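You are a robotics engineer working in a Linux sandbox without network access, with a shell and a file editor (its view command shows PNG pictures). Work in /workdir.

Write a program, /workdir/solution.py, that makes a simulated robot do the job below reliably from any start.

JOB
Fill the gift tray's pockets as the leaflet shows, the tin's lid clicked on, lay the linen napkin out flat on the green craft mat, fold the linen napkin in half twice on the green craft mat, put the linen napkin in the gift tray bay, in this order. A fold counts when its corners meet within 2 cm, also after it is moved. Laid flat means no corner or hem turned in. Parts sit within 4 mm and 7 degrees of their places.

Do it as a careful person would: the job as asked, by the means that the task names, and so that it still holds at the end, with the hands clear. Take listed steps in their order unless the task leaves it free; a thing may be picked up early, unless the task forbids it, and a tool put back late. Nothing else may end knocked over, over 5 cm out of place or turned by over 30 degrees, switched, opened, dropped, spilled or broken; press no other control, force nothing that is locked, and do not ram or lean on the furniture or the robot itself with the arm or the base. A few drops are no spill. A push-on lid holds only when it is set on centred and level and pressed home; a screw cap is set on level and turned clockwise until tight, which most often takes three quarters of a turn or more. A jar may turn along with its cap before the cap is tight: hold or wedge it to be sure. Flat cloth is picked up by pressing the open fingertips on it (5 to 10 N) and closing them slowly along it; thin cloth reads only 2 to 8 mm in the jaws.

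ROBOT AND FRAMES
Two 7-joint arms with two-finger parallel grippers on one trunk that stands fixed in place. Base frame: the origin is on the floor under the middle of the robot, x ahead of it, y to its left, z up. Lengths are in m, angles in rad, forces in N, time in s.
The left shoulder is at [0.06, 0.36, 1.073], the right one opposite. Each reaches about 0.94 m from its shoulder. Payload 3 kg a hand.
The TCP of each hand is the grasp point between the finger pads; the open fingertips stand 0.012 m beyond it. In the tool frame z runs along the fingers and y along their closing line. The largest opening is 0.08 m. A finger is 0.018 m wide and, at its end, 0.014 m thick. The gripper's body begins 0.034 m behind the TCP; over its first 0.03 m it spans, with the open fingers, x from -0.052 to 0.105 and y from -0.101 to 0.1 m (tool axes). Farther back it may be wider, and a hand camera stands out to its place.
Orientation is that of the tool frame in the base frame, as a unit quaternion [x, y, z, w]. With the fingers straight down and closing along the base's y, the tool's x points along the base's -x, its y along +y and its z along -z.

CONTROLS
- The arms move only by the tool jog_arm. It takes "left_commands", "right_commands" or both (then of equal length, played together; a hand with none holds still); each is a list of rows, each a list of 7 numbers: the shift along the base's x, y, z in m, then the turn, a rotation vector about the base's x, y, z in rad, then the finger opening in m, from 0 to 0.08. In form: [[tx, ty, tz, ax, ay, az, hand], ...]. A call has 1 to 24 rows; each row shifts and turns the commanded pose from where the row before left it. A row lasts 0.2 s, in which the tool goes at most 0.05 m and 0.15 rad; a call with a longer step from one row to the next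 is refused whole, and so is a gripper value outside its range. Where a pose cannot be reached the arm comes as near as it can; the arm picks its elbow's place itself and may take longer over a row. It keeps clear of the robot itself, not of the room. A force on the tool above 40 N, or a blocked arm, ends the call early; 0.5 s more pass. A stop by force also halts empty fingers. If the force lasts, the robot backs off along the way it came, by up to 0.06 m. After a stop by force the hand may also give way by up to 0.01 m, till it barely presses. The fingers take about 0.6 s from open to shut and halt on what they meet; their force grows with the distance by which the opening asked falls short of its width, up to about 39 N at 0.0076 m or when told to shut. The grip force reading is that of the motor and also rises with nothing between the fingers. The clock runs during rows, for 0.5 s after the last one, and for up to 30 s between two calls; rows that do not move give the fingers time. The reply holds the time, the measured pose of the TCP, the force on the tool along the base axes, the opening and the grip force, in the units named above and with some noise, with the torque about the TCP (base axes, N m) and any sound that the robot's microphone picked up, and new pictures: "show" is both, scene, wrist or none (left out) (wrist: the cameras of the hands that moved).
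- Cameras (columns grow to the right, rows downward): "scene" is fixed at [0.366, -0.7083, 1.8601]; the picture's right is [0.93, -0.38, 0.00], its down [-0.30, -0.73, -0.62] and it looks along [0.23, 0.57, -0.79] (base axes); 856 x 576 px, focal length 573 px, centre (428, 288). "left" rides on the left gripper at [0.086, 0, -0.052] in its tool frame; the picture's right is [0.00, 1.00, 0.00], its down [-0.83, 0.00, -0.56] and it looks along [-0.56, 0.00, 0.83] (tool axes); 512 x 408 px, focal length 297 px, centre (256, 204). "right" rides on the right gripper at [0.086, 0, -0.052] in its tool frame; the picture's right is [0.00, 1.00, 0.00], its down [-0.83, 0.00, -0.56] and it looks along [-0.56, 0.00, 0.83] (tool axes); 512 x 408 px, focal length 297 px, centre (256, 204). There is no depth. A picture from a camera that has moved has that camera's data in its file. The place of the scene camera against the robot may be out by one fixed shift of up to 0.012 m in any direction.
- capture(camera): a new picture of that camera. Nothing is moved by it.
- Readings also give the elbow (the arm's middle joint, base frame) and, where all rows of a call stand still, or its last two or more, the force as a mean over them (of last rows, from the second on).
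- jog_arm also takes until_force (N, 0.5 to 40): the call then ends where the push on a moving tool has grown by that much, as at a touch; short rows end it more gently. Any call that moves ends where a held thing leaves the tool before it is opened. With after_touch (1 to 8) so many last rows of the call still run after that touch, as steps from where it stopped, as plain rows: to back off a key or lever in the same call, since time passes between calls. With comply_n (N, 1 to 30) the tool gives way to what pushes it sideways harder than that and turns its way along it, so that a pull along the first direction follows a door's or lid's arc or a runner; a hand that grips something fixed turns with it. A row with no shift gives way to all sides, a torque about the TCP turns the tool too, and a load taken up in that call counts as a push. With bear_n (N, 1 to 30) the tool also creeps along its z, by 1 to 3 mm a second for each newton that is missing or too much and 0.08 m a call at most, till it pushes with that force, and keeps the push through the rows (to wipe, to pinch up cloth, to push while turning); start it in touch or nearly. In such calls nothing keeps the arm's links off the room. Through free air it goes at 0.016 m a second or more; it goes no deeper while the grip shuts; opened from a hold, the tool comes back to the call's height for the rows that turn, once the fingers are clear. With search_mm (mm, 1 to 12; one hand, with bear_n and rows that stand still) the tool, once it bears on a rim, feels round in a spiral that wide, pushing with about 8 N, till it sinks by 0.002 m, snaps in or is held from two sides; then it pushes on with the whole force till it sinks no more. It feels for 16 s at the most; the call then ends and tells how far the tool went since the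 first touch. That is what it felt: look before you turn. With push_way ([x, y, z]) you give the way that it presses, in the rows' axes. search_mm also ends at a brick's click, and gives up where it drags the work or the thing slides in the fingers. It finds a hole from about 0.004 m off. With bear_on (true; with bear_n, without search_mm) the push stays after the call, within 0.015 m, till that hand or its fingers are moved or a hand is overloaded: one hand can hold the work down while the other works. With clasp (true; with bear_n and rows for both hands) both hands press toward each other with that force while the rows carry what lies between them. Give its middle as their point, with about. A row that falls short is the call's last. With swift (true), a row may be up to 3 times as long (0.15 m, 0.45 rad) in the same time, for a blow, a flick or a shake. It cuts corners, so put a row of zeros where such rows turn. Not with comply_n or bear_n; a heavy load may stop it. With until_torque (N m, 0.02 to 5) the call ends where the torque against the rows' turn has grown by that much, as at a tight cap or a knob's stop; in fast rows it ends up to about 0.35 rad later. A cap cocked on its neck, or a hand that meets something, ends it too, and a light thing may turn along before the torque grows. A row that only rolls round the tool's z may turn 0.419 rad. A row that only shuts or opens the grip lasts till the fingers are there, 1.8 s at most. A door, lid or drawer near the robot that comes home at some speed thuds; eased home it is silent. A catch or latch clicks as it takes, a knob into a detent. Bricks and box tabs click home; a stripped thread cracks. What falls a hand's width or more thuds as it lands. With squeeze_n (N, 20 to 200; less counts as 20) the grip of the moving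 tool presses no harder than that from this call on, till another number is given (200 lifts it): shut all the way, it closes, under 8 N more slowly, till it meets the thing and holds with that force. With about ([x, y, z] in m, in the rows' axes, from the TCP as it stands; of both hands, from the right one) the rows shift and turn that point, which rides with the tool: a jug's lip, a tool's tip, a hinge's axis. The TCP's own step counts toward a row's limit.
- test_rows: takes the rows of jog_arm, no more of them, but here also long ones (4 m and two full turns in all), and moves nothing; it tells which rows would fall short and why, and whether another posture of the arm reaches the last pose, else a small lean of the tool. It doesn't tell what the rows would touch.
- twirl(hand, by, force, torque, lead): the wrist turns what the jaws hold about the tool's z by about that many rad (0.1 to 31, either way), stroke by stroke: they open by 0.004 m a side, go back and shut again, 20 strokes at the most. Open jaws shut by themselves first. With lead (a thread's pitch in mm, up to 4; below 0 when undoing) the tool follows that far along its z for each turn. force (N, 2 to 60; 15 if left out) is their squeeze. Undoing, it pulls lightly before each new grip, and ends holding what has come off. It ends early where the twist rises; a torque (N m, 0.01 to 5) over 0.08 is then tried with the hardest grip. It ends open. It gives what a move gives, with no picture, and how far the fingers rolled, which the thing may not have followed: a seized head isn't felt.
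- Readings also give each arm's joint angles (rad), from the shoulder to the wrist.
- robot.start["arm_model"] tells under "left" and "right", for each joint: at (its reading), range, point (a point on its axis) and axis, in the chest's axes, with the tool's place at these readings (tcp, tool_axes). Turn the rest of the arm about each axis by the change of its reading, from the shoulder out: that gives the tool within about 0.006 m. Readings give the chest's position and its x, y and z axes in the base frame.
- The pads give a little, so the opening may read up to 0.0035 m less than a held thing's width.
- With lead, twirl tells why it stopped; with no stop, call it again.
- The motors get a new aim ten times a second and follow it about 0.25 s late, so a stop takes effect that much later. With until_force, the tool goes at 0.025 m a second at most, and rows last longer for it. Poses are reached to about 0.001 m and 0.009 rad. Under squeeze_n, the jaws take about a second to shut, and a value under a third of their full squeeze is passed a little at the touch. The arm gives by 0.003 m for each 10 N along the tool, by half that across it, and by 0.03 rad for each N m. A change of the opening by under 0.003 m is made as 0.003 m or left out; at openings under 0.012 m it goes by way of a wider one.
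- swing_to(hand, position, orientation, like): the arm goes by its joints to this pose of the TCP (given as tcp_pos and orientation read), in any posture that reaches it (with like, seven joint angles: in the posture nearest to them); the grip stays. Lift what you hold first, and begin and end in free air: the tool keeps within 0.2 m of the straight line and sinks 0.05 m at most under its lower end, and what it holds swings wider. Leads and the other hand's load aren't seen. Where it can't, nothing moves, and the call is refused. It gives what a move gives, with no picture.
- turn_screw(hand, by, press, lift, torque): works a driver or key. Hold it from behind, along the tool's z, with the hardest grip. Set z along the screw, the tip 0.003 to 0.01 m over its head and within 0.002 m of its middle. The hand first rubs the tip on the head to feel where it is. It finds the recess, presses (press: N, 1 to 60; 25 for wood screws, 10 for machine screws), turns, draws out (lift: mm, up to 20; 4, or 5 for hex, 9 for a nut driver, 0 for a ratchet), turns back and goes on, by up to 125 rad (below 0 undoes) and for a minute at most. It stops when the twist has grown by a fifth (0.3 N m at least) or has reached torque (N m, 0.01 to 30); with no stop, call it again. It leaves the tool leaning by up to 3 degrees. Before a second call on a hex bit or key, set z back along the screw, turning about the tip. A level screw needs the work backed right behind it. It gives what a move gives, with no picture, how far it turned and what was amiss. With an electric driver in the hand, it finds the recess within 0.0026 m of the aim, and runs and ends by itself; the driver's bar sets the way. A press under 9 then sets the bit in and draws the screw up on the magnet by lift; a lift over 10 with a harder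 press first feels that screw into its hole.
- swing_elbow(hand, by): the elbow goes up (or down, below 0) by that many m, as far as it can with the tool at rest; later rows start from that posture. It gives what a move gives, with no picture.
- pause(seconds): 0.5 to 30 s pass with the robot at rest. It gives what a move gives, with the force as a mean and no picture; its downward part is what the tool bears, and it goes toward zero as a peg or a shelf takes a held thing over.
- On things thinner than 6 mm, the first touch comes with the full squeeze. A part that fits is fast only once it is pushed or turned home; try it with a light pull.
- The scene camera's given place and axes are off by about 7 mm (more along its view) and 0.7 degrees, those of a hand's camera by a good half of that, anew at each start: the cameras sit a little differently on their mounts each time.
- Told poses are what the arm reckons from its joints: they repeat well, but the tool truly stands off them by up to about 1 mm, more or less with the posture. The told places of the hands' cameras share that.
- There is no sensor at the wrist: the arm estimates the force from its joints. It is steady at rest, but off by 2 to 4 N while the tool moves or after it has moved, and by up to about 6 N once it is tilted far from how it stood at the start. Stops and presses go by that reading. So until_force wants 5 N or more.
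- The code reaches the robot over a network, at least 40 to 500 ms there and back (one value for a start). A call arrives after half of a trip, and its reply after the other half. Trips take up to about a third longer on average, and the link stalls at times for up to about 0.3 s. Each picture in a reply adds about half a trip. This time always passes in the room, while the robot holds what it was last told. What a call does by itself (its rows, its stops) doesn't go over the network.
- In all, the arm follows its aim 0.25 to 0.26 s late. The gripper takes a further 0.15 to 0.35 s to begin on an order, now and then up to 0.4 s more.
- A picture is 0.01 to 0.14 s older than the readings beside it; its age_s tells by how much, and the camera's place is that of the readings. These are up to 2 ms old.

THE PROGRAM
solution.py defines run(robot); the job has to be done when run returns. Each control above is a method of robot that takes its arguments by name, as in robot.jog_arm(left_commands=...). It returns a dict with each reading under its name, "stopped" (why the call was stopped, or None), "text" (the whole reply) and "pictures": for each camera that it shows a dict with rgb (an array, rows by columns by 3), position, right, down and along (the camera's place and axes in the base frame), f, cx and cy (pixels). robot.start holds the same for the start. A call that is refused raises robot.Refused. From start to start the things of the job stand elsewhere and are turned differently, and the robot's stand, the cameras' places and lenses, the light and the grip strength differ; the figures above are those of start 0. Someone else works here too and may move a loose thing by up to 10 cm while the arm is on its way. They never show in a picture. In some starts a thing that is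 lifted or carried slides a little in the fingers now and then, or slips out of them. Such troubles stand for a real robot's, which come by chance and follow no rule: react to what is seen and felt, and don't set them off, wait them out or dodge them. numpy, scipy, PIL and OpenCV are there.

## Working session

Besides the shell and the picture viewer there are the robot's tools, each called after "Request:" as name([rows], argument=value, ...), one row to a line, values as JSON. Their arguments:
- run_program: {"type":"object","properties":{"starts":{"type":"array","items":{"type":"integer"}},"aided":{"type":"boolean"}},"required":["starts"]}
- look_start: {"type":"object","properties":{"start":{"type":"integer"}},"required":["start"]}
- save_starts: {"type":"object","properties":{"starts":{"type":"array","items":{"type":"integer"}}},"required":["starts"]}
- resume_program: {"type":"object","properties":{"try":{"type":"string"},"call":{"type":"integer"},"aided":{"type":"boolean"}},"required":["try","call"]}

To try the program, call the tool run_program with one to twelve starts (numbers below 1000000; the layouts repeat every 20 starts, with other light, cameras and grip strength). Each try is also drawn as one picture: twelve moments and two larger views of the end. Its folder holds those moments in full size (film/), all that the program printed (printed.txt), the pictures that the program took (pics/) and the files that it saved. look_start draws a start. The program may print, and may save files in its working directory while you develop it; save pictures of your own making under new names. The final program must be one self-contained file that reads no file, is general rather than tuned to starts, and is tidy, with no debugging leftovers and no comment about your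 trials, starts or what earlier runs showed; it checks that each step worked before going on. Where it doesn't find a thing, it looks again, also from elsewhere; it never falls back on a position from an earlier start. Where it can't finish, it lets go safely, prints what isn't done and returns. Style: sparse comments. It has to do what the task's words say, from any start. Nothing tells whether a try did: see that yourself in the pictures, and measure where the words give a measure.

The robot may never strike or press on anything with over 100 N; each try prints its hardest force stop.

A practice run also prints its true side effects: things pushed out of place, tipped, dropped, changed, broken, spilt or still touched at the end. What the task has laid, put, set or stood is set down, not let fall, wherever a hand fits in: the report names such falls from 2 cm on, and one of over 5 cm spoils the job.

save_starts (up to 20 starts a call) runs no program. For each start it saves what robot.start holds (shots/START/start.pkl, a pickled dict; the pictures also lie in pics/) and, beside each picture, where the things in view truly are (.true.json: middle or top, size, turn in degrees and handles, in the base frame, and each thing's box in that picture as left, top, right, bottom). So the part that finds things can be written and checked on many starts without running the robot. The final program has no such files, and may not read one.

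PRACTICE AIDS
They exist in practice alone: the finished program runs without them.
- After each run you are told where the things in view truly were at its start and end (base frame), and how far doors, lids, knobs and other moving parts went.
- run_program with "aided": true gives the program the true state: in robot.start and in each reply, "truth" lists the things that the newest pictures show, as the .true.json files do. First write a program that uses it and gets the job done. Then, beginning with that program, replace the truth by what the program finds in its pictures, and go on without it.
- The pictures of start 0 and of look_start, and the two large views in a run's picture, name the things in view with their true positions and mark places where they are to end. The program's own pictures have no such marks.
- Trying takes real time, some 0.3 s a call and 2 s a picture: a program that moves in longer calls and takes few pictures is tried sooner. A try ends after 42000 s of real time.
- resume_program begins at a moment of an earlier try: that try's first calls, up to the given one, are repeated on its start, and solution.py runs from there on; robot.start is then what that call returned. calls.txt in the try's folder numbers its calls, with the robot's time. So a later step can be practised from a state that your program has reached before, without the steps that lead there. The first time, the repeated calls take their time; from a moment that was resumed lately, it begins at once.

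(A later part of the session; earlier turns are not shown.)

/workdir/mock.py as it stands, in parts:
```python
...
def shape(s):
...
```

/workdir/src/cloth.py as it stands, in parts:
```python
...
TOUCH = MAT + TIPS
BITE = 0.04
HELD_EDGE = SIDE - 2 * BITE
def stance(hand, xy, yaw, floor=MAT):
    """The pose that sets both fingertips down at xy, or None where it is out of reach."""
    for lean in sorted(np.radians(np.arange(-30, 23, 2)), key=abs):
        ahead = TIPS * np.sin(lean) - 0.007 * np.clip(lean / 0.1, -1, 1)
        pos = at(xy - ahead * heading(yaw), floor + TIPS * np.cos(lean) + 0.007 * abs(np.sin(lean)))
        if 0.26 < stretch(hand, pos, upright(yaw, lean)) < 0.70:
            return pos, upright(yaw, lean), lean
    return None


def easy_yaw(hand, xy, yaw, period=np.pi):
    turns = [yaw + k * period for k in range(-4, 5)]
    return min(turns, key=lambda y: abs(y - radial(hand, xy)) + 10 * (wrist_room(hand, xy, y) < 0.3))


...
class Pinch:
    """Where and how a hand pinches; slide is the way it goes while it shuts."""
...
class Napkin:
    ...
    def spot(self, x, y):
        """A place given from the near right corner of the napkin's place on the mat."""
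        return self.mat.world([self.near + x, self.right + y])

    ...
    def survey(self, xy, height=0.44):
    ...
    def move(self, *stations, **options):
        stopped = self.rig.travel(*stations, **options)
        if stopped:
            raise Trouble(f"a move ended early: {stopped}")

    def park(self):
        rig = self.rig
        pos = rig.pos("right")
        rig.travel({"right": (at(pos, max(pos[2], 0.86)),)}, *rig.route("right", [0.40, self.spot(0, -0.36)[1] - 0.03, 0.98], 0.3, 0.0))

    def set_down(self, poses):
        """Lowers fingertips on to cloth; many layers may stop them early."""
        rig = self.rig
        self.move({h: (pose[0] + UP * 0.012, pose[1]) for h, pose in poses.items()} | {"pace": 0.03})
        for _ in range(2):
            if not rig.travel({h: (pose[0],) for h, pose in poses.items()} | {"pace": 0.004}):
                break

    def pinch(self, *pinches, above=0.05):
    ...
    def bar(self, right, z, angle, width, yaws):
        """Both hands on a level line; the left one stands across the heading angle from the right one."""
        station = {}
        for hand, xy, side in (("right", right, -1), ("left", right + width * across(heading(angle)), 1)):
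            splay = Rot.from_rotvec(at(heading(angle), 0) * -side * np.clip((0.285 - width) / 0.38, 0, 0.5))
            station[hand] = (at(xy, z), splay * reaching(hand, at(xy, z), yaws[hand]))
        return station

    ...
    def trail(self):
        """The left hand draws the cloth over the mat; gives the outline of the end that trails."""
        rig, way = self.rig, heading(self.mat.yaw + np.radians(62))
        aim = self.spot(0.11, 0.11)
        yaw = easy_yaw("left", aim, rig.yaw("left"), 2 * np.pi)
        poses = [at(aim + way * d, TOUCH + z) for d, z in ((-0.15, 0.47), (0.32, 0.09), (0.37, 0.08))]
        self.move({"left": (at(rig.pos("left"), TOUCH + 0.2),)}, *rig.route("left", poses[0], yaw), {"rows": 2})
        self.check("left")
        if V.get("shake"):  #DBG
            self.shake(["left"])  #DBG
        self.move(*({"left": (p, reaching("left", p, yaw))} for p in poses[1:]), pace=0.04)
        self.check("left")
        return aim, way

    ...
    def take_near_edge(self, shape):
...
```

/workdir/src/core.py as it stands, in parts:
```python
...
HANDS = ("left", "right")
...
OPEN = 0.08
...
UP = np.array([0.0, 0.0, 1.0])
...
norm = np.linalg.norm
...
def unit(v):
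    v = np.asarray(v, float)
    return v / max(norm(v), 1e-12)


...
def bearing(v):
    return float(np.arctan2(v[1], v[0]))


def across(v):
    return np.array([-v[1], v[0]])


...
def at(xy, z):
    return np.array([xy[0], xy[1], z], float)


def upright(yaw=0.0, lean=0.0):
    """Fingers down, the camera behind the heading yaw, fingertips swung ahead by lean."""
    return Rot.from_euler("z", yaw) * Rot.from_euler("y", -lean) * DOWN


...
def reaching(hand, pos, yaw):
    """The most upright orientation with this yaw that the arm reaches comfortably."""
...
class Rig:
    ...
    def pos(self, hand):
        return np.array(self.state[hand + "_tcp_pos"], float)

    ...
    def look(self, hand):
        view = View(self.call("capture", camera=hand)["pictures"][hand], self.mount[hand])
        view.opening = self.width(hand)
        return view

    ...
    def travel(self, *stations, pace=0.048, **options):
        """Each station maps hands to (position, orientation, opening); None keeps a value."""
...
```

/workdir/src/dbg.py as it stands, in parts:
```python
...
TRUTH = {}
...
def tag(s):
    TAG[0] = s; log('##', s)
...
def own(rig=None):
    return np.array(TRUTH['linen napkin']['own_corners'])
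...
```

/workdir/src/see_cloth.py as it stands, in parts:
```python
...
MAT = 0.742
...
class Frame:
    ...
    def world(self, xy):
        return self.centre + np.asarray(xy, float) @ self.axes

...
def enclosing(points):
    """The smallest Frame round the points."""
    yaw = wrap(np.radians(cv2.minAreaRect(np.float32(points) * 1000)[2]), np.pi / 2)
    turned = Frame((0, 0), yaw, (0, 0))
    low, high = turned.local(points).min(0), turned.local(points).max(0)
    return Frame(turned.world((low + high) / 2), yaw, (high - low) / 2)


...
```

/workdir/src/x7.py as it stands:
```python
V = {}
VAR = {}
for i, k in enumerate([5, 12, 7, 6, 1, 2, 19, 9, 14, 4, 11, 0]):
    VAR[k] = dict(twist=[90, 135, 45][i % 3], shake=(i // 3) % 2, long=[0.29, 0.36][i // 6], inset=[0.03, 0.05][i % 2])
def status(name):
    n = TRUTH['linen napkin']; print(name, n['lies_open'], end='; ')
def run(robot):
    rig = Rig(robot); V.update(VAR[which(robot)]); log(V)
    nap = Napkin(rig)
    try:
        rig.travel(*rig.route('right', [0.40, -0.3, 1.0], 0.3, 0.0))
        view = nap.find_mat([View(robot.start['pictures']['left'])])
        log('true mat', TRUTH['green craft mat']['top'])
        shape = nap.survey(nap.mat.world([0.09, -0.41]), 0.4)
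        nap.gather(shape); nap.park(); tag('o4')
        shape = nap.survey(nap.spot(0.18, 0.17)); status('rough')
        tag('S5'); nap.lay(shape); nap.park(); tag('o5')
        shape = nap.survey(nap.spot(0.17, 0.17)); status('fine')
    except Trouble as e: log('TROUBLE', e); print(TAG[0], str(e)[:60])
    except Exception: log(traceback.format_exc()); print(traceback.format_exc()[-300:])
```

```bash
cd /workdir; sed -i 's/aim = self.spot(0.11, 0.11)/aim = self.spot(0.09, 0.07)/' src/cloth.py
python3 - <<'E'
s=open('/workdir/src/x7.py').read()
s=s.replace("inset=[0.03, 0.05][i % 2])","inset=[0.03, 0.05][i % 2], hover=[0, 0.008][i % 2], lean2=[0, 30][(i // 2) % 2], g2=[0.08, 0.05][(i // 4) % 2])")
s=s.replace("def run(robot):",'''def quad(nap, shape):
    box = enclosing(shape.points); out = []
    for sx, sy in ((-1, -1), (-1, 1), (1, 1), (1, -1)):
        q = box.world(box.half * [sx, sy]); c = min(shape.corners, key=lambda c: norm(c.tip - q), default=None)
        out.append(c.tip if c is not None and norm(c.tip - q) < 0.03 else q)
    return box, np.array(out)
def fold1(nap, shape):
    rig = nap.rig; box, q = quad(nap, shape)
    nap.take_near_edge(shape)
    start = rig.pos('right')[:2]; v = unit(q[2] - q[3]); u = -across(v); yaw = bearing(u)
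    end = (q[2] + q[3]) / 2 - v * HELD_EDGE / 2 - u * 0.004; yaws = {h: yaw for h in HANDS}
    nap.move(*(nap.bar(start + t * (end - start), TOUCH + z, yaw, HELD_EDGE, yaws) for t, z in ((0.15, 0.09), (0.4, 0.145), (0.6, 0.14), (0.85, 0.075), (0.97, 0.025))), pace=0.03)
    rig.look('left'); rig.look('right')
    poses = {}
    for h, xy in (('right', end), ('left', end + v * HELD_EDGE)):
        s = stance(h, xy, yaw, MAT + 0.002 + V['hover']); p = at(xy, TOUCH + 0.008 + V['hover'])
        poses[h] = s if s else (p, reaching(h, p, yaw))
    nap.set_down(poses)
    out = {h: at(v, 0) * side * 0.018 for h, side in zip(HANDS, (1, -1))}
    rig.travel({h: (poses[h][0] + out[h], None, BITE + 0.008) for h in HANDS} | {"rows": 5})
    rig.travel({h: (poses[h][0] + out[h] + UP * 0.06,) for h in HANDS})
    rig.look('left'); rig.look('right')
def fold2(nap, shape):
    rig = nap.rig; box, q = quad(nap, shape)
    a, b = (q[1] + q[2]) / 2, (q[0] + q[3]) / 2; u = unit(b - a); yaw = easy_yaw('left', a, bearing(u), 2 * np.pi)
    nap.pinch(Pinch('left', a + u * 0.012, yaw, V['g2']))
    rig.look('left')
    lean = -np.radians(V['lean2']); L = norm(b - a)
    nap.move(*({'left': (at(a + u * L * t, TOUCH + z), upright(yaw, lean * min(1, t * 1.5)))} for t, z in ((0.15, 0.09), (0.4, 0.145), (0.6, 0.14), (0.85, 0.075), (0.97, 0.03))), pace=0.03)
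    rig.look('left')
    nap.set_down({'left': (at(b - u * 0.004, TOUCH + 0.005 + V['hover']), upright(yaw, lean))})
    rig.travel({'left': (None, None, OPEN), 'rows': 5}, {'left': (rig.pos('left') + UP * 0.06,)}); rig.look('left')
def gaps():
    c = own(); print(sorted(np.round([norm(c[i] - c[j]) for i in range(4) for j in range(i)], 3).tolist()), end='; ')
def run(robot):''')
s=s.replace("status('fine')\n","""status('fine')
        if TRUTH['linen napkin']['lies_open'] < 0.85: return
        tag('F1'); fold1(nap, shape); nap.park(); tag('o6'); shape = nap.survey(nap.spot(0.25, 0.17), 0.36); status('f1'); gaps()
        tag('F2'); fold2(nap, shape); tag('o7'); shape = nap.survey(nap.spot(0.25, 0.08), 0.3); status('f2'); gaps()
""")
open('/workdir/src/x7.py','w').write(s)
E
cat src/core.py src/see_cloth.py src/cloth.py src/dbg.py src/x7.py > solution.py; sed -i "s/s.T=T;/s.T=T; T['linen napkin']['lies_open']=1;/" mock.py; python3 mock.py 5 6 0 2>&1 | head -30
```

```text
start 5
rough 1; fine 1; f1 1; [0.023, 0.123, 0.133, 0.17, 0.181, 0.193]; f2 1; [0.023, 0.123, 0.133, 0.17, 0.181, 0.193];  t 129
start 6
rough 1; fine 1; f1 1; [0.023, 0.122, 0.132, 0.172, 0.182, 0.194]; f2 1; [0.023, 0.122, 0.132, 0.172, 0.182, 0.194];  t 138
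start 0
  ! A right [0.551 0.272 0.755] 0.705 0.61
  ! A right [0.55  0.275 0.755] 0.707 0.59
  ! A right [0.55  0.275 0.765] 0.705 0.59
rough 1; fine 1;   ! F1 right [0.768 0.163 0.773] 0.705 0.46
  ! F1 right [0.768 0.163 0.77 ] 0.706 0.46
f1 1; [0.023, 0.123, 0.133, 0.17, 0.181, 0.193]; f2 1; [0.023, 0.123, 0.133, 0.17, 0.181, 0.193];  t 192
```

```bash
cd /workdir; sed -i 's/upright(yaw, lean)) < 0.70:/upright(yaw, lean)) < 0.694:/' src/cloth.py; cat src/core.py src/see_cloth.py src/cloth.py src/dbg.py src/x7.py > solution.py
```

```text
(no output)
```

Request:
run_program(starts=[5,12,7,6,1,2,19,9,14,4,11,0], aided=true)

```text
start 5: the program ran to its end; ended at 84 s after 38 calls; force stops 0; side effects: gift napkin is still touched; picture: runs/009_start5/film.png
truly, at the start (base frame, m): votive cup middle [0.483, -0.305, 0.757], turned 3.0 degrees; candle tin middle [0.415, -0.437, 0.76], turned 149.0 degrees; sealed scent vial middle [0.609, -0.315, 0.771], turned -116.0 degrees; matchbox middle [0.604, -0.382, 0.758], turned -148.0 degrees; votive candle middle [0.589, -0.201, 0.765], turned 43.0 degrees; tin lid middle [0.332, -0.335, 0.746], turned -162.0 degrees; linen napkin middle [0.626, -0.015, 0.762], its own corners [[0.581, -0.112, 0.745], [0.69, -0.056, 0.741], [0.689, -0.035, 0.75], [0.529, 0.05, 0.756]], 22% lying open; green craft mat top [0.535, 0.4, 0.742], turned -90.0 degrees; gift tray bay top [0.415, -0.043, 0.745], turned -90.0 degrees; wooden gift tray middle [0.415, -0.08, 0.754], turned -90.0 degrees; gift set leaflet middle [0.776, -0.26, 0.883], turned -90.0 degrees
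truly, at the end (base frame, m): votive cup middle [0.483, -0.305, 0.757], turned 3.0 degrees; candle tin middle [0.415, -0.437, 0.76], turned 149.0 degrees; sealed scent vial middle [0.609, -0.315, 0.771], turned -116.0 degrees; matchbox middle [0.604, -0.382, 0.758], turned -148.0 degrees; votive candle middle [0.589, -0.201, 0.765], turned 43.0 degrees; tin lid middle [0.332, -0.335, 0.746], turned -162.0 degrees; linen napkin middle [0.565, 0.418, 0.756], its own corners [[0.561, 0.188, 0.743], [0.496, 0.401, 0.751], [0.624, 0.508, 0.822], [0.493, 0.347, 0.752]], 37% lying open; green craft mat top [0.535, 0.4, 0.742], turned -90.0 degrees; gift tray bay top [0.415, -0.043, 0.745], turned -90.0 degrees; wooden gift tray middle [0.415, -0.08, 0.754], turned -90.0 degrees; folded yellow t-shirt middle [0.41, 0.807, 0.75], turned -91.0 degrees
A no corner came free

start 12: the program ran to its end; ended at 43 s after 24 calls; force stops 0; side effects: gift napkin is still touched; picture: runs/009_start12/film.png
truly, at the start (base frame, m): votive cup middle [0.615, -0.387, 0.757], turned 175.0 degrees; candle tin middle [0.465, -0.332, 0.76], turned -68.0 degrees; sealed scent vial middle [0.626, -0.306, 0.771], turned 48.0 degrees; matchbox middle [0.388, -0.43, 0.758], turned 153.0 degrees; votive candle middle [0.582, -0.183, 0.765], turned 57.0 degrees; tin lid middle [0.34, -0.334, 0.746], turned 102.0 degrees; linen napkin middle [0.626, -0.015, 0.762], its own corners [[0.581, -0.112, 0.745], [0.69, -0.056, 0.741], [0.689, -0.035, 0.75], [0.529, 0.05, 0.756]], 22% lying open; green craft mat top [0.535, 0.4, 0.742], turned -90.0 degrees; gift tray bay top [0.415, -0.043, 0.745], turned -90.0 degrees; gift set leaflet middle [0.776, -0.26,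 0.883], turned -90.0 degrees; wooden gift tray middle [0.415, -0.08, 0.754], turned -90.0 degrees; blue flower glass middle [0.605, -0.575, 0.77], turned -90.0 degrees; blue flower glass middle [0.515, -0.575, 0.77], turned -90.0 degrees
truly, at the end (base frame, m): votive cup middle [0.615, -0.387, 0.757], turned 175.0 degrees; candle tin middle [0.465, -0.332, 0.76], turned -68.0 degrees; sealed scent vial middle [0.626, -0.306, 0.771], turned 48.0 degrees; matchbox middle [0.388, -0.43, 0.758], turned 153.0 degrees; votive candle middle [0.582, -0.183, 0.765], turned 57.0 degrees; tin lid middle [0.34, -0.334, 0.746], turned 102.0 degrees; linen napkin middle [0.627, 0.467, 0.757], its own corners [[0.518, 0.344, 0.743], [0.665, 0.405, 0.743], [0.707, 0.462, 0.743], [0.573, 0.537, 0.746]], 30% lying open; green craft mat top [0.535, 0.4, 0.742], turned -90.0 degrees; gift tray bay top [0.415, -0.043, 0.745], turned -90.0 degrees; wooden gift tray middle [0.415, -0.08, 0.754], turned -90.0 degrees; folded yellow t-shirt middle [0.41, 0.807, 0.75], turned -91.0 degrees; folded yellow t-shirt middle [0.411, 0.815, 0.771], turned -89.0 degrees; gift set leaflet middle [0.776, -0.26, 0.883], turned -90.0 degrees; blue flower glass middle [0.515, -0.575, 0.77], turned -90.0 degrees; rumpled yellow t-shirt middle [0.681, 0.837, 0.772], its own corners (two of the hem, then the upper outer ends) [[0.62, 0.835, 0.742], [0.669, 0.827, 0.742], [0.713, 0.737, 0.741], [0.633, 0.912, 0.743]], the middle of its top edge [0.778, 0.825, 0.742], 21% lying open; blue flower glass middle [0.605, -0.575, 0.77], turned -90.0 degrees
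X the left hand holds no cloth

start 7: the program ran to its end; ended at 88 s after 38 calls; force stops 0; side effects: gift napkin is still touched; picture: runs/009_start7/film.png
truly, at the start (base frame, m): votive cup middle [0.58, -0.196, 0.757], turned -76.0 degrees; candle tin middle [0.498, -0.309, 0.76], turned -106.0 degrees; sealed scent vial middle [0.362, -0.294, 0.771], turned -53.0 degrees; matchbox middle [0.283, -0.301, 0.758], turned -31.0 degrees; votive candle middle [0.628, -0.358, 0.765], turned 90.0 degrees; tin lid middle [0.347, -0.407, 0.746], turned 134.0 degrees; linen napkin middle [0.626, -0.014, 0.762], its own corners [[0.582, -0.112, 0.745], [0.69, -0.056, 0.741], [0.689, -0.035, 0.75], [0.529, 0.051, 0.756]], 22% lying open; green craft mat top [0.535, 0.4, 0.742], turned -90.0 degrees; gift tray bay top [0.415, -0.043, 0.745], turned -90.0 degrees; gift set leaflet middle [0.776, -0.26, 0.883], turned -90.0 degrees; wooden gift tray middle [0.415, -0.08, 0.754], turned -90.0 degrees; blue flower glass middle [0.605, -0.575, 0.77], turned -90.0 degrees; blue flower glass middle [0.515, -0.575, 0.77], turned -90.0 degrees
truly, at the end (base frame, m): votive cup middle [0.58, -0.196, 0.757], turned -76.0 degrees; candle tin middle [0.498, -0.309, 0.76], turned -106.0 degrees; sealed scent vial middle [0.362, -0.294, 0.771], turned -53.0 degrees; matchbox middle [0.283, -0.301, 0.758], turned -31.0 degrees; votive candle middle [0.628, -0.358, 0.765], turned 90.0 degrees; tin lid middle [0.347, -0.407, 0.746], turned 134.0 degrees; linen napkin middle [0.583, 0.441, 0.766], its own corners [[0.583, 0.348, 0.743], [0.486, 0.33, 0.749], [0.524, 0.473, 0.776], [0.633, 0.454, 0.753]], 26% lying open; green craft mat top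 [0.535, 0.4, 0.742], turned -90.0 degrees; gift tray bay top [0.415, -0.043, 0.745], turned -90.0 degrees; rumpled yellow t-shirt middle [0.681, 0.837, 0.772], its own corners (two of the hem, then the upper outer ends) [[0.62, 0.835, 0.742], [0.669, 0.827, 0.742], [0.713, 0.737, 0.741], [0.633, 0.912, 0.743]], the middle of its top edge [0.777, 0.826, 0.742], 21% lying open; wooden gift tray middle [0.415, -0.08, 0.754], turned -90.0 degrees; folded yellow t-shirt middle [0.411, 0.815, 0.771], turned -89.0 degrees; folded yellow t-shirt middle [0.41, 0.807, 0.75], turned -91.0 degrees
A no corner came free

start 6: the program ran to its end; ended at 42 s after 25 calls; force stops 0; side effects: none; picture: runs/009_start6/film.png
truly, at the start (base frame, m): votive cup middle [0.606, -0.3, 0.757], turned 101.0 degrees; candle tin middle [0.448, -0.435, 0.76], turned -23.0 degrees; sealed scent vial middle [0.37, -0.523, 0.771], turned -58.0 degrees; matchbox middle [0.588, -0.438, 0.758], turned 23.0 degrees; votive candle middle [0.346, -0.327, 0.765], turned 159.0 degrees; tin lid middle [0.326, -0.438, 0.746], turned -118.0 degrees; linen napkin middle [0.626, -0.064, 0.762], its own corners [[0.582, -0.162, 0.745], [0.69, -0.106, 0.741], [0.689, -0.085, 0.75], [0.529, 0.001, 0.756]], 22% lying open; green craft mat top [0.535, 0.35, 0.742], turned -90.0 degrees; gift tray bay top [0.415, -0.093, 0.745], turned -90.0 degrees; wooden gift tray middle [0.415, -0.13, 0.754], turned -90.0 degrees; gift set leaflet middle [0.776, -0.31, 0.883], turned -90.0 degrees; blue flower glass middle [0.515, -0.625, 0.77], turned -90.0 degrees; blue flower glass middle [0.605, -0.625, 0.77], turned -90.0 degrees
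truly, at the end (base frame, m): votive cup middle [0.606, -0.3, 0.757], turned 101.0 degrees; candle tin middle [0.448, -0.435, 0.76], turned -23.0 degrees; sealed scent vial middle [0.37, -0.523, 0.771], turned -58.0 degrees; matchbox middle [0.588, -0.438, 0.758], turned 23.0 degrees; votive candle middle [0.346, -0.327, 0.765], turned 159.0 degrees; tin lid middle [0.326, -0.438, 0.746], turned -118.0 degrees; linen napkin middle [0.61, 0.405, 0.756], its own corners [[0.492, 0.266, 0.744], [0.604, 0.328, 0.745], [0.722, 0.428, 0.755], [0.58, 0.471, 0.747]], 33% lying open; green craft mat top [0.535, 0.35, 0.742], turned -90.0 degrees; gift tray bay top [0.415, -0.093, 0.745], turned -90.0 degrees; wooden gift tray middle [0.415, -0.13, 0.754], turned -90.0 degrees; gift set leaflet middle [0.776, -0.31, 0.883], turned -90.0 degrees; blue flower glass middle [0.515, -0.625, 0.77], turned -90.0 degrees; folded yellow t-shirt middle [0.41, 0.757, 0.75], turned -91.0 degrees; folded yellow t-shirt middle [0.411, 0.765, 0.771], turned -89.0 degrees; blue flower glass middle [0.605, -0.625, 0.77], turned -90.0 degrees; rumpled yellow t-shirt middle [0.681, 0.787, 0.772], its own corners (two of the hem, then the upper outer ends) [[0.62, 0.785, 0.742], [0.669, 0.777, 0.742], [0.713, 0.687, 0.741], [0.633, 0.862, 0.743]], the middle of its top edge [0.777, 0.776, 0.742], 21% lying open
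X the left hand holds no cloth

start 1: the program ran to its end; ended at 51 s after 23 calls; force stops 0; side effects: none; picture: runs/009_start1/film.png
truly, at the start (base frame, m): votive cup middle [0.532, -0.449, 0.757], turned 90.0 degrees; candle tin middle [0.453, -0.51, 0.76], turned 160.0 degrees; sealed scent vial middle [0.615, -0.415, 0.771], turned -29.0 degrees; matchbox middle [0.431, -0.372, 0.758], turned -137.0 degrees; votive candle middle [0.598, -0.321, 0.765], turned -151.0 degrees; tin lid middle [0.345, -0.414, 0.746], turned -131.0 degrees; linen napkin middle [0.626, -0.115, 0.762], its own corners [[0.581, -0.212, 0.745], [0.69, -0.156, 0.741], [0.689, -0.135, 0.75], [0.529, -0.05, 0.756]], 22% lying open; green craft mat top [0.535, 0.3, 0.742], turned -90.0 degrees; gift tray bay top [0.415, -0.143, 0.745], turned -90.0 degrees; wooden gift tray middle [0.415, -0.18, 0.754], turned -90.0 degrees; gift set leaflet middle [0.777, -0.363, 0.883], turned -90.0 degrees
truly, at the end (base frame, m): votive cup middle [0.532, -0.449, 0.757], turned 90.0 degrees; candle tin middle [0.453, -0.51, 0.76], turned 160.0 degrees; sealed scent vial middle [0.615, -0.415, 0.771], turned -29.0 degrees; matchbox middle [0.431, -0.372, 0.758], turned -137.0 degrees; votive candle middle [0.598, -0.321, 0.765], turned -151.0 degrees; tin lid middle [0.345, -0.414, 0.746], turned -131.0 degrees; linen napkin middle [0.6, 0.338, 0.755], its own corners [[0.505, 0.183, 0.743], [0.622, 0.229, 0.743], [0.726, 0.374, 0.743], [0.606, 0.403, 0.747]], 34% lying open; green craft mat top [0.535, 0.3, 0.742], turned -90.0 degrees; gift tray bay top [0.415, -0.143, 0.745], turned -90.0 degrees; wooden gift tray middle [0.415, -0.18, 0.754], turned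 -90.0 degrees; blue flower glass middle [0.515, -0.675, 0.77], turned -90.0 degrees; gift set leaflet middle [0.777, -0.363, 0.883], turned -90.0 degrees; blue flower glass middle [0.605, -0.675, 0.77], turned -90.0 degrees
X the left hand holds no cloth

start 2: the program ran to its end; ended at 42 s after 23 calls; force stops 0; side effects: none; picture: runs/009_start2/film.png
truly, at the start (base frame, m): votive cup middle [0.596, -0.469, 0.757], turned -145.0 degrees; candle tin middle [0.437, -0.406, 0.76], turned 97.0 degrees; sealed scent vial middle [0.311, -0.513, 0.771], turned 58.0 degrees; matchbox middle [0.507, -0.496, 0.758], turned 152.0 degrees; votive candle middle [0.589, -0.272, 0.765], turned -72.0 degrees; tin lid middle [0.293, -0.398, 0.746], turned 37.0 degrees; linen napkin middle [0.626, -0.114, 0.762], its own corners [[0.582, -0.212, 0.745], [0.69, -0.156, 0.741], [0.689, -0.135, 0.75], [0.529, -0.049, 0.756]], 22% lying open; green craft mat top [0.535, 0.3, 0.742], turned -90.0 degrees; gift tray bay top [0.415, -0.143, 0.745], turned -90.0 degrees; wooden gift tray middle [0.415, -0.18, 0.754], turned -90.0 degrees; gift set leaflet middle [0.776, -0.36, 0.883], turned -90.0 degrees; blue flower glass middle [0.515, -0.675, 0.77], turned -90.0 degrees
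truly, at the end (base frame, m): votive cup middle [0.596, -0.469, 0.757], turned -145.0 degrees; candle tin middle [0.437, -0.406, 0.76], turned 97.0 degrees; sealed scent vial middle [0.311, -0.513, 0.771], turned 58.0 degrees; matchbox middle [0.507, -0.496, 0.758], turned 152.0 degrees; votive candle middle [0.589, -0.272, 0.765], turned -72.0 degrees; tin lid middle [0.293, -0.398, 0.746], turned 37.0 degrees; linen napkin middle [0.624, 0.362, 0.754], its own corners [[0.508, 0.221, 0.744], [0.574, 0.279, 0.743], [0.708, 0.353, 0.75], [0.562, 0.419, 0.748]], 35% lying open; green craft mat top [0.535, 0.3, 0.742], turned -90.0 degrees; gift tray bay top [0.415, -0.143, 0.745], turned -90.0 degrees; wooden gift tray middle [0.415, -0.18, 0.754], turned -90.0 degrees; gift set leaflet middle [0.776, -0.36, 0.883], turned -90.0 degrees; blue flower glass middle [0.515, -0.675, 0.77], turned -90.0 degrees; blue flower glass middle [0.605, -0.675, 0.77], turned -90.0 degrees
X the left hand holds no cloth

start 19: the program ran to its end; ended at 46 s after 22 calls; force stops 0; side effects: none; picture: runs/009_start19/film.png
truly, at the start (base frame, m): votive cup middle [0.593, -0.288, 0.757], turned 92.0 degrees; candle tin middle [0.637, -0.479, 0.76], turned -117.0 degrees; sealed scent vial middle [0.417, -0.446, 0.771], turned -58.0 degrees; matchbox middle [0.33, -0.437, 0.758], turned 160.0 degrees; votive candle middle [0.518, -0.414, 0.765], turned -129.0 degrees; tin lid middle [0.314, -0.523, 0.746], turned -100.0 degrees; linen napkin middle [0.626, -0.114, 0.762], its own corners [[0.582, -0.212, 0.745], [0.69, -0.156, 0.741], [0.689, -0.135, 0.75], [0.529, -0.049, 0.756]], 22% lying open; green craft mat top [0.535, 0.3, 0.742],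 turned -90.0 degrees; gift tray bay top [0.415, -0.143, 0.745], turned -90.0 degrees; gift set leaflet middle [0.776, -0.36, 0.883], turned -90.0 degrees; wooden gift tray middle [0.415, -0.18, 0.754], turned -90.0 degrees
truly, at the end (base frame, m): votive cup middle [0.593, -0.288, 0.757], turned 92.0 degrees; candle tin middle [0.637, -0.479, 0.76], turned -117.0 degrees; sealed scent vial middle [0.417, -0.446, 0.771], turned -58.0 degrees; matchbox middle [0.33, -0.437, 0.758], turned 160.0 degrees; votive candle middle [0.518, -0.414, 0.765], turned -129.0 degrees; tin lid middle [0.314, -0.523, 0.746], turned -100.0 degrees; linen napkin middle [0.606, 0.351, 0.753], its own corners [[0.496, 0.256, 0.743], [0.624, 0.209, 0.743], [0.697, 0.347, 0.743], [0.56, 0.434, 0.743]], 34% lying open; gift tray bay top [0.415, -0.143, 0.745], turned -90.0 degrees; wooden gift tray middle [0.415, -0.18, 0.754], turned -90.0 degrees; gift set leaflet middle [0.776, -0.36, 0.883], turned -90.0 degrees; blue flower glass middle [0.515, -0.675, 0.77], turned -90.0 degrees; blue flower glass middle [0.605, -0.675, 0.77], turned -90.0 degrees
X the left hand holds no cloth

start 9: the program ran to its end; ended at 133 s after 63 calls; force stops 0; side effects: none; picture: runs/009_start9/film.png
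truly, at the start (base frame, m): votive cup middle [0.63, -0.471, 0.757], turned 68.0 degrees; candle tin middle [0.646, -0.353, 0.76], turned 168.0 degrees; sealed scent vial middle [0.698, -0.198, 0.771], turned -1.0 degrees; matchbox middle [0.352, -0.392, 0.758], turned 131.0 degrees; votive candle middle [0.627, -0.232, 0.765], turned -11.0 degrees; tin lid middle [0.474, -0.409, 0.746], turned 142.0 degrees; linen napkin middle [0.676, -0.064, 0.762], its own corners [[0.632, -0.162, 0.745], [0.74, -0.106, 0.741], [0.739, -0.085, 0.75], [0.579, 0.001, 0.756]], 22% lying open; green craft mat top [0.585, 0.35, 0.742], turned -90.0 degrees; gift tray bay top [0.465, -0.093, 0.745], turned -90.0 degrees; wooden gift tray middle [0.465, -0.13, 0.754], turned -90.0 degrees; gift set leaflet middle [0.826, -0.31, 0.883], turned -90.0 degrees
truly, at the end (base frame, m): votive cup middle [0.63, -0.471, 0.757], turned 68.0 degrees; candle tin middle [0.646, -0.353, 0.76], turned 168.0 degrees; sealed scent vial middle [0.698, -0.198, 0.771], turned -1.0 degrees; matchbox middle [0.352, -0.392, 0.758], turned 131.0 degrees; votive candle middle [0.627, -0.232, 0.765], turned -11.0 degrees; tin lid middle [0.474, -0.409, 0.746], turned 142.0 degrees; linen napkin middle [0.587, 0.225, 0.746], its own corners [[0.746, 0.083, 0.747], [0.735, 0.368, 0.743], [0.401, 0.374, 0.743], [0.531, 0.107, 0.754]], 80% lying open; green craft mat top [0.585, 0.35, 0.742], turned -90.0 degrees; gift tray bay top [0.465, -0.093, 0.745], turned -90.0 degrees; wooden gift tray middle [0.465, -0.13, 0.754], turned -90.0 degrees; gift set leaflet middle [0.826, -0.31, 0.883], turned -90.0 degrees
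rough 0.8; S5 no clean edge lies near

start 14: the program ran to its end; ended at 79 s after 38 calls; force stops 0; side effects: gift napkin is still touched; picture: runs/009_start14/film.png
truly, at the start (base frame, m): votive cup middle [0.675, -0.334, 0.757], turned 25.0 degrees; candle tin middle [0.345, -0.412, 0.76], turned 135.0 degrees; sealed scent vial middle [0.638, -0.412, 0.771], turned 144.0 degrees; matchbox middle [0.48, -0.37, 0.758], turned -15.0 degrees; votive candle middle [0.617, -0.218, 0.765], turned 87.0 degrees; tin lid middle [0.561, -0.339, 0.746], turned 86.0 degrees; linen napkin middle [0.676, -0.015, 0.762], its own corners [[0.631, -0.112, 0.745], [0.74, -0.056, 0.741], [0.739, -0.035, 0.75], [0.579, 0.05, 0.756]], 22% lying open; green craft mat top [0.585, 0.4, 0.742], turned -90.0 degrees; gift tray bay top [0.465, -0.043, 0.745], turned -90.0 degrees; gift set leaflet middle [0.826, -0.26, 0.883], turned -90.0 degrees; wooden gift tray middle [0.465, -0.08, 0.754], turned -90.0 degrees; blue flower glass middle [0.565, -0.575, 0.77], turned -90.0 degrees; blue flower glass middle [0.655, -0.575, 0.77], turned -90.0 degrees; blue flower glass middle [0.625, -0.655, 0.77], turned -90.0 degrees; blue flower glass middle [0.535, -0.66, 0.77], turned -90.0 degrees
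truly, at the end (base frame, m): votive cup middle [0.675, -0.334, 0.757], turned 25.0 degrees; candle tin middle [0.345, -0.412, 0.76], turned 135.0 degrees; sealed scent vial middle [0.638, -0.412, 0.771], turned 144.0 degrees; matchbox middle [0.48, -0.37, 0.758], turned -15.0 degrees; votive candle middle [0.617, -0.218, 0.765], turned 87.0 degrees; tin lid middle [0.561, -0.339, 0.746], turned 86.0 degrees; linen napkin middle [0.638, 0.459, 0.776], its own corners [[0.601, 0.343, 0.744], [0.71, 0.391, 0.743], [0.597, 0.502, 0.778], [0.558, 0.427, 0.743]], 19% lying open; green craft mat top [0.585, 0.4, 0.742], turned -90.0 degrees; gift tray bay top [0.465, -0.043, 0.745], turned -90.0 degrees; wooden gift tray middle [0.465, -0.08, 0.754], turned -90.0 degrees; rumpled yellow t-shirt middle [0.731, 0.837, 0.772], its own corners (two of the hem, then the upper outer ends) [[0.67, 0.835, 0.742], [0.719, 0.827, 0.742], [0.763, 0.737, 0.741], [0.683, 0.912, 0.743]], the middle of its top edge [0.828, 0.825, 0.742], 21% lying open; folded yellow t-shirt middle [0.461, 0.815, 0.771], turned -89.0 degrees; folded yellow t-shirt middle [0.46, 0.807, 0.75], turned -91.0 degrees
A no corner came free

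start 4: the program ran to its end; ended at 88 s after 43 calls; force stops 0; side effects: gift napkin is still touched; picture: runs/009_start4/film.png
truly, at the start (base frame, m): votive cup middle [0.721, -0.265, 0.757], turned 170.0 degrees; candle tin middle [0.444, -0.401, 0.76], turned 67.0 degrees; sealed scent vial middle [0.439, -0.499, 0.771], turned -89.0 degrees; matchbox middle [0.662, -0.492, 0.758], turned 98.0 degrees; votive candle middle [0.526, -0.434, 0.765], turned 120.0 degrees; tin lid middle [0.507, -0.518, 0.746], turned -20.0 degrees; linen napkin middle [0.726, -0.115, 0.762], its own corners [[0.681, -0.212, 0.745], [0.79, -0.156, 0.741], [0.789, -0.135, 0.75], [0.629, -0.05, 0.756]], 22% lying open; green craft mat top [0.635, 0.3, 0.742], turned -90.0 degrees; gift tray bay top [0.515, -0.143, 0.745], turned -90.0 degrees; wooden gift tray middle [0.515, -0.18, 0.754], turned -90.0 degrees
truly, at the end (base frame, m): votive cup middle [0.721, -0.265, 0.757], turned 170.0 degrees; candle tin middle [0.444, -0.401, 0.76], turned 67.0 degrees; sealed scent vial middle [0.439, -0.499, 0.771], turned -89.0 degrees; matchbox middle [0.662, -0.492, 0.758], turned 98.0 degrees; votive candle middle [0.526, -0.434, 0.765], turned 120.0 degrees; tin lid middle [0.507, -0.518, 0.746], turned -20.0 degrees; linen napkin middle [0.599, 0.356, 0.768], its own corners [[0.502, 0.23, 0.747], [0.55, 0.412, 0.773], [0.501, 0.304, 0.743], [0.584, 0.423, 0.787]], 29% lying open; green craft mat top [0.635, 0.3, 0.742], turned -90.0 degrees; gift tray bay top [0.515, -0.143, 0.745], turned -90.0 degrees; wooden gift tray middle [0.515, -0.18, 0.754], turned -90.0 degrees; folded yellow t-shirt middle [0.511, 0.715, 0.771], turned -89.0 degrees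; folded yellow t-shirt middle [0.51, 0.707, 0.75], turned -91.0 degrees; rumpled yellow t-shirt middle [0.781, 0.737, 0.772], its own corners (two of the hem, then the upper outer ends) [[0.72, 0.735, 0.742], [0.769, 0.727, 0.742], [0.813, 0.637, 0.741], [0.733, 0.812, 0.743]], the middle of its top edge [0.878, 0.725, 0.742], 21% lying open
A no corner came free

start 11: the program ran to its end; ended at 146 s after 66 calls; force stops 0; side effects: none; picture: runs/009_start11/film.png
truly, at the start (base frame, m): votive cup middle [0.45, -0.353, 0.757], turned -11.0 degrees; candle tin middle [0.664, -0.33, 0.76], turned -89.0 degrees; sealed scent vial middle [0.585, -0.439, 0.771], turned -143.0 degrees; matchbox middle [0.475, -0.431, 0.758], turned 53.0 degrees; votive candle middle [0.704, -0.15, 0.765], turned -119.0 degrees; tin lid middle [0.574, -0.312, 0.746], turned -103.0 degrees; linen napkin middle [0.726, -0.014, 0.762], its own corners [[0.682, -0.112, 0.745], [0.79, -0.056, 0.741], [0.789, -0.035, 0.75], [0.629, 0.051, 0.756]], 22% lying open; green craft mat top [0.635, 0.4, 0.742], turned -90.0 degrees; gift tray bay top [0.515, -0.043, 0.745], turned -90.0 degrees; wooden gift tray middle [0.515, -0.08, 0.754], turned -90.0 degrees; gift set leaflet middle [0.876, -0.26, 0.883], turned -90.0 degrees; blue flower glass middle [0.615, -0.575, 0.77], turned -90.0 degrees
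truly, at the end (base frame, m): votive cup middle [0.45, -0.353, 0.757], turned -11.0 degrees; candle tin middle [0.664, -0.33, 0.76], turned -89.0 degrees; sealed scent vial middle [0.585, -0.439, 0.771], turned -143.0 degrees; matchbox middle [0.475, -0.431, 0.758], turned 53.0 degrees; votive candle middle [0.704, -0.15, 0.765], turned -119.0 degrees; tin lid middle [0.574, -0.312, 0.746], turned -103.0 degrees; linen napkin middle [0.616, 0.288, 0.746], its own corners [[0.453, 0.456, 0.743], [0.763, 0.435, 0.743], [0.797, 0.157, 0.743], [0.484, 0.148, 0.768]], 87% lying open; green craft mat top [0.635, 0.4, 0.742], turned -90.0 degrees; gift tray bay top [0.515, -0.043, 0.745], turned -90.0 degrees; wooden gift tray middle [0.515, -0.08, 0.754], turned -90.0 degrees; blue flower glass middle [0.615, -0.575, 0.77], turned -90.0 degrees
rough 0.87; S5 no clean edge lies near

start 0: the program ran to its end; ended at 149 s after 75 calls; force stops 2, the hardest at 43 N; side effects: none; picture: runs/009_start0/film.png
truly, at the start (base frame, m): votive cup middle [0.508, -0.338, 0.757], turned 92.0 degrees; candle tin middle [0.596, -0.443, 0.76], turned -38.0 degrees; sealed scent vial middle [0.672, -0.404, 0.771], turned 170.0 degrees; matchbox middle [0.62, -0.319, 0.758], turned -134.0 degrees; votive candle middle [0.746, -0.225, 0.765], turned -175.0 degrees; tin lid middle [0.479, -0.434, 0.746], turned 150.0 degrees; linen napkin middle [0.776, -0.015, 0.762], its own corners [[0.731, -0.112, 0.745], [0.84, -0.056, 0.741], [0.839, -0.035, 0.75], [0.679, 0.05, 0.756]], 22% lying open; green craft mat top [0.685, 0.4, 0.742], turned -90.0 degrees; gift tray bay top [0.565, -0.043, 0.745], turned -90.0 degrees; blue flower glass middle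 [0.635, -0.66, 0.77], turned -90.0 degrees; centring bar middle [0.65, -0.81, 0.747], turned -90.0 degrees; centring bar middle [0.65, -0.87, 0.747], turned -90.0 degrees; blue flower glass middle [0.665, -0.575, 0.77], turned -90.0 degrees; blue flower glass middle [0.725, -0.655, 0.77], turned -90.0 degrees; centring bar middle [0.65, -0.93, 0.747], turned -90.0 degrees; centring bar middle [0.65, -0.99, 0.747], turned -90.0 degrees
truly, at the end (base frame, m): votive cup middle [0.508, -0.338, 0.757], turned 92.0 degrees; candle tin middle [0.596, -0.443, 0.76], turned -38.0 degrees; sealed scent vial middle [0.672, -0.404, 0.771], turned 170.0 degrees; matchbox middle [0.62, -0.319, 0.758], turned -134.0 degrees; votive candle middle [0.746, -0.225, 0.765], turned -175.0 degrees; tin lid middle [0.479, -0.434, 0.746], turned 150.0 degrees; linen napkin middle [0.682, 0.242, 0.746], its own corners [[0.506, 0.403, 0.743], [0.821, 0.363, 0.743], [0.845, 0.094, 0.744], [0.544, 0.106, 0.75]], 82% lying open; green craft mat top [0.685, 0.4, 0.742], turned -90.0 degrees; gift tray bay top [0.559, -0.01, 0.745], turned -93.0 degrees; wooden gift tray middle [0.558, -0.047, 0.754], turned -93.0 degrees; folded yellow t-shirt middle [0.56, 0.807, 0.75], turned -91.0 degrees
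rough 0.85; S5 the left hand holds no cloth
```

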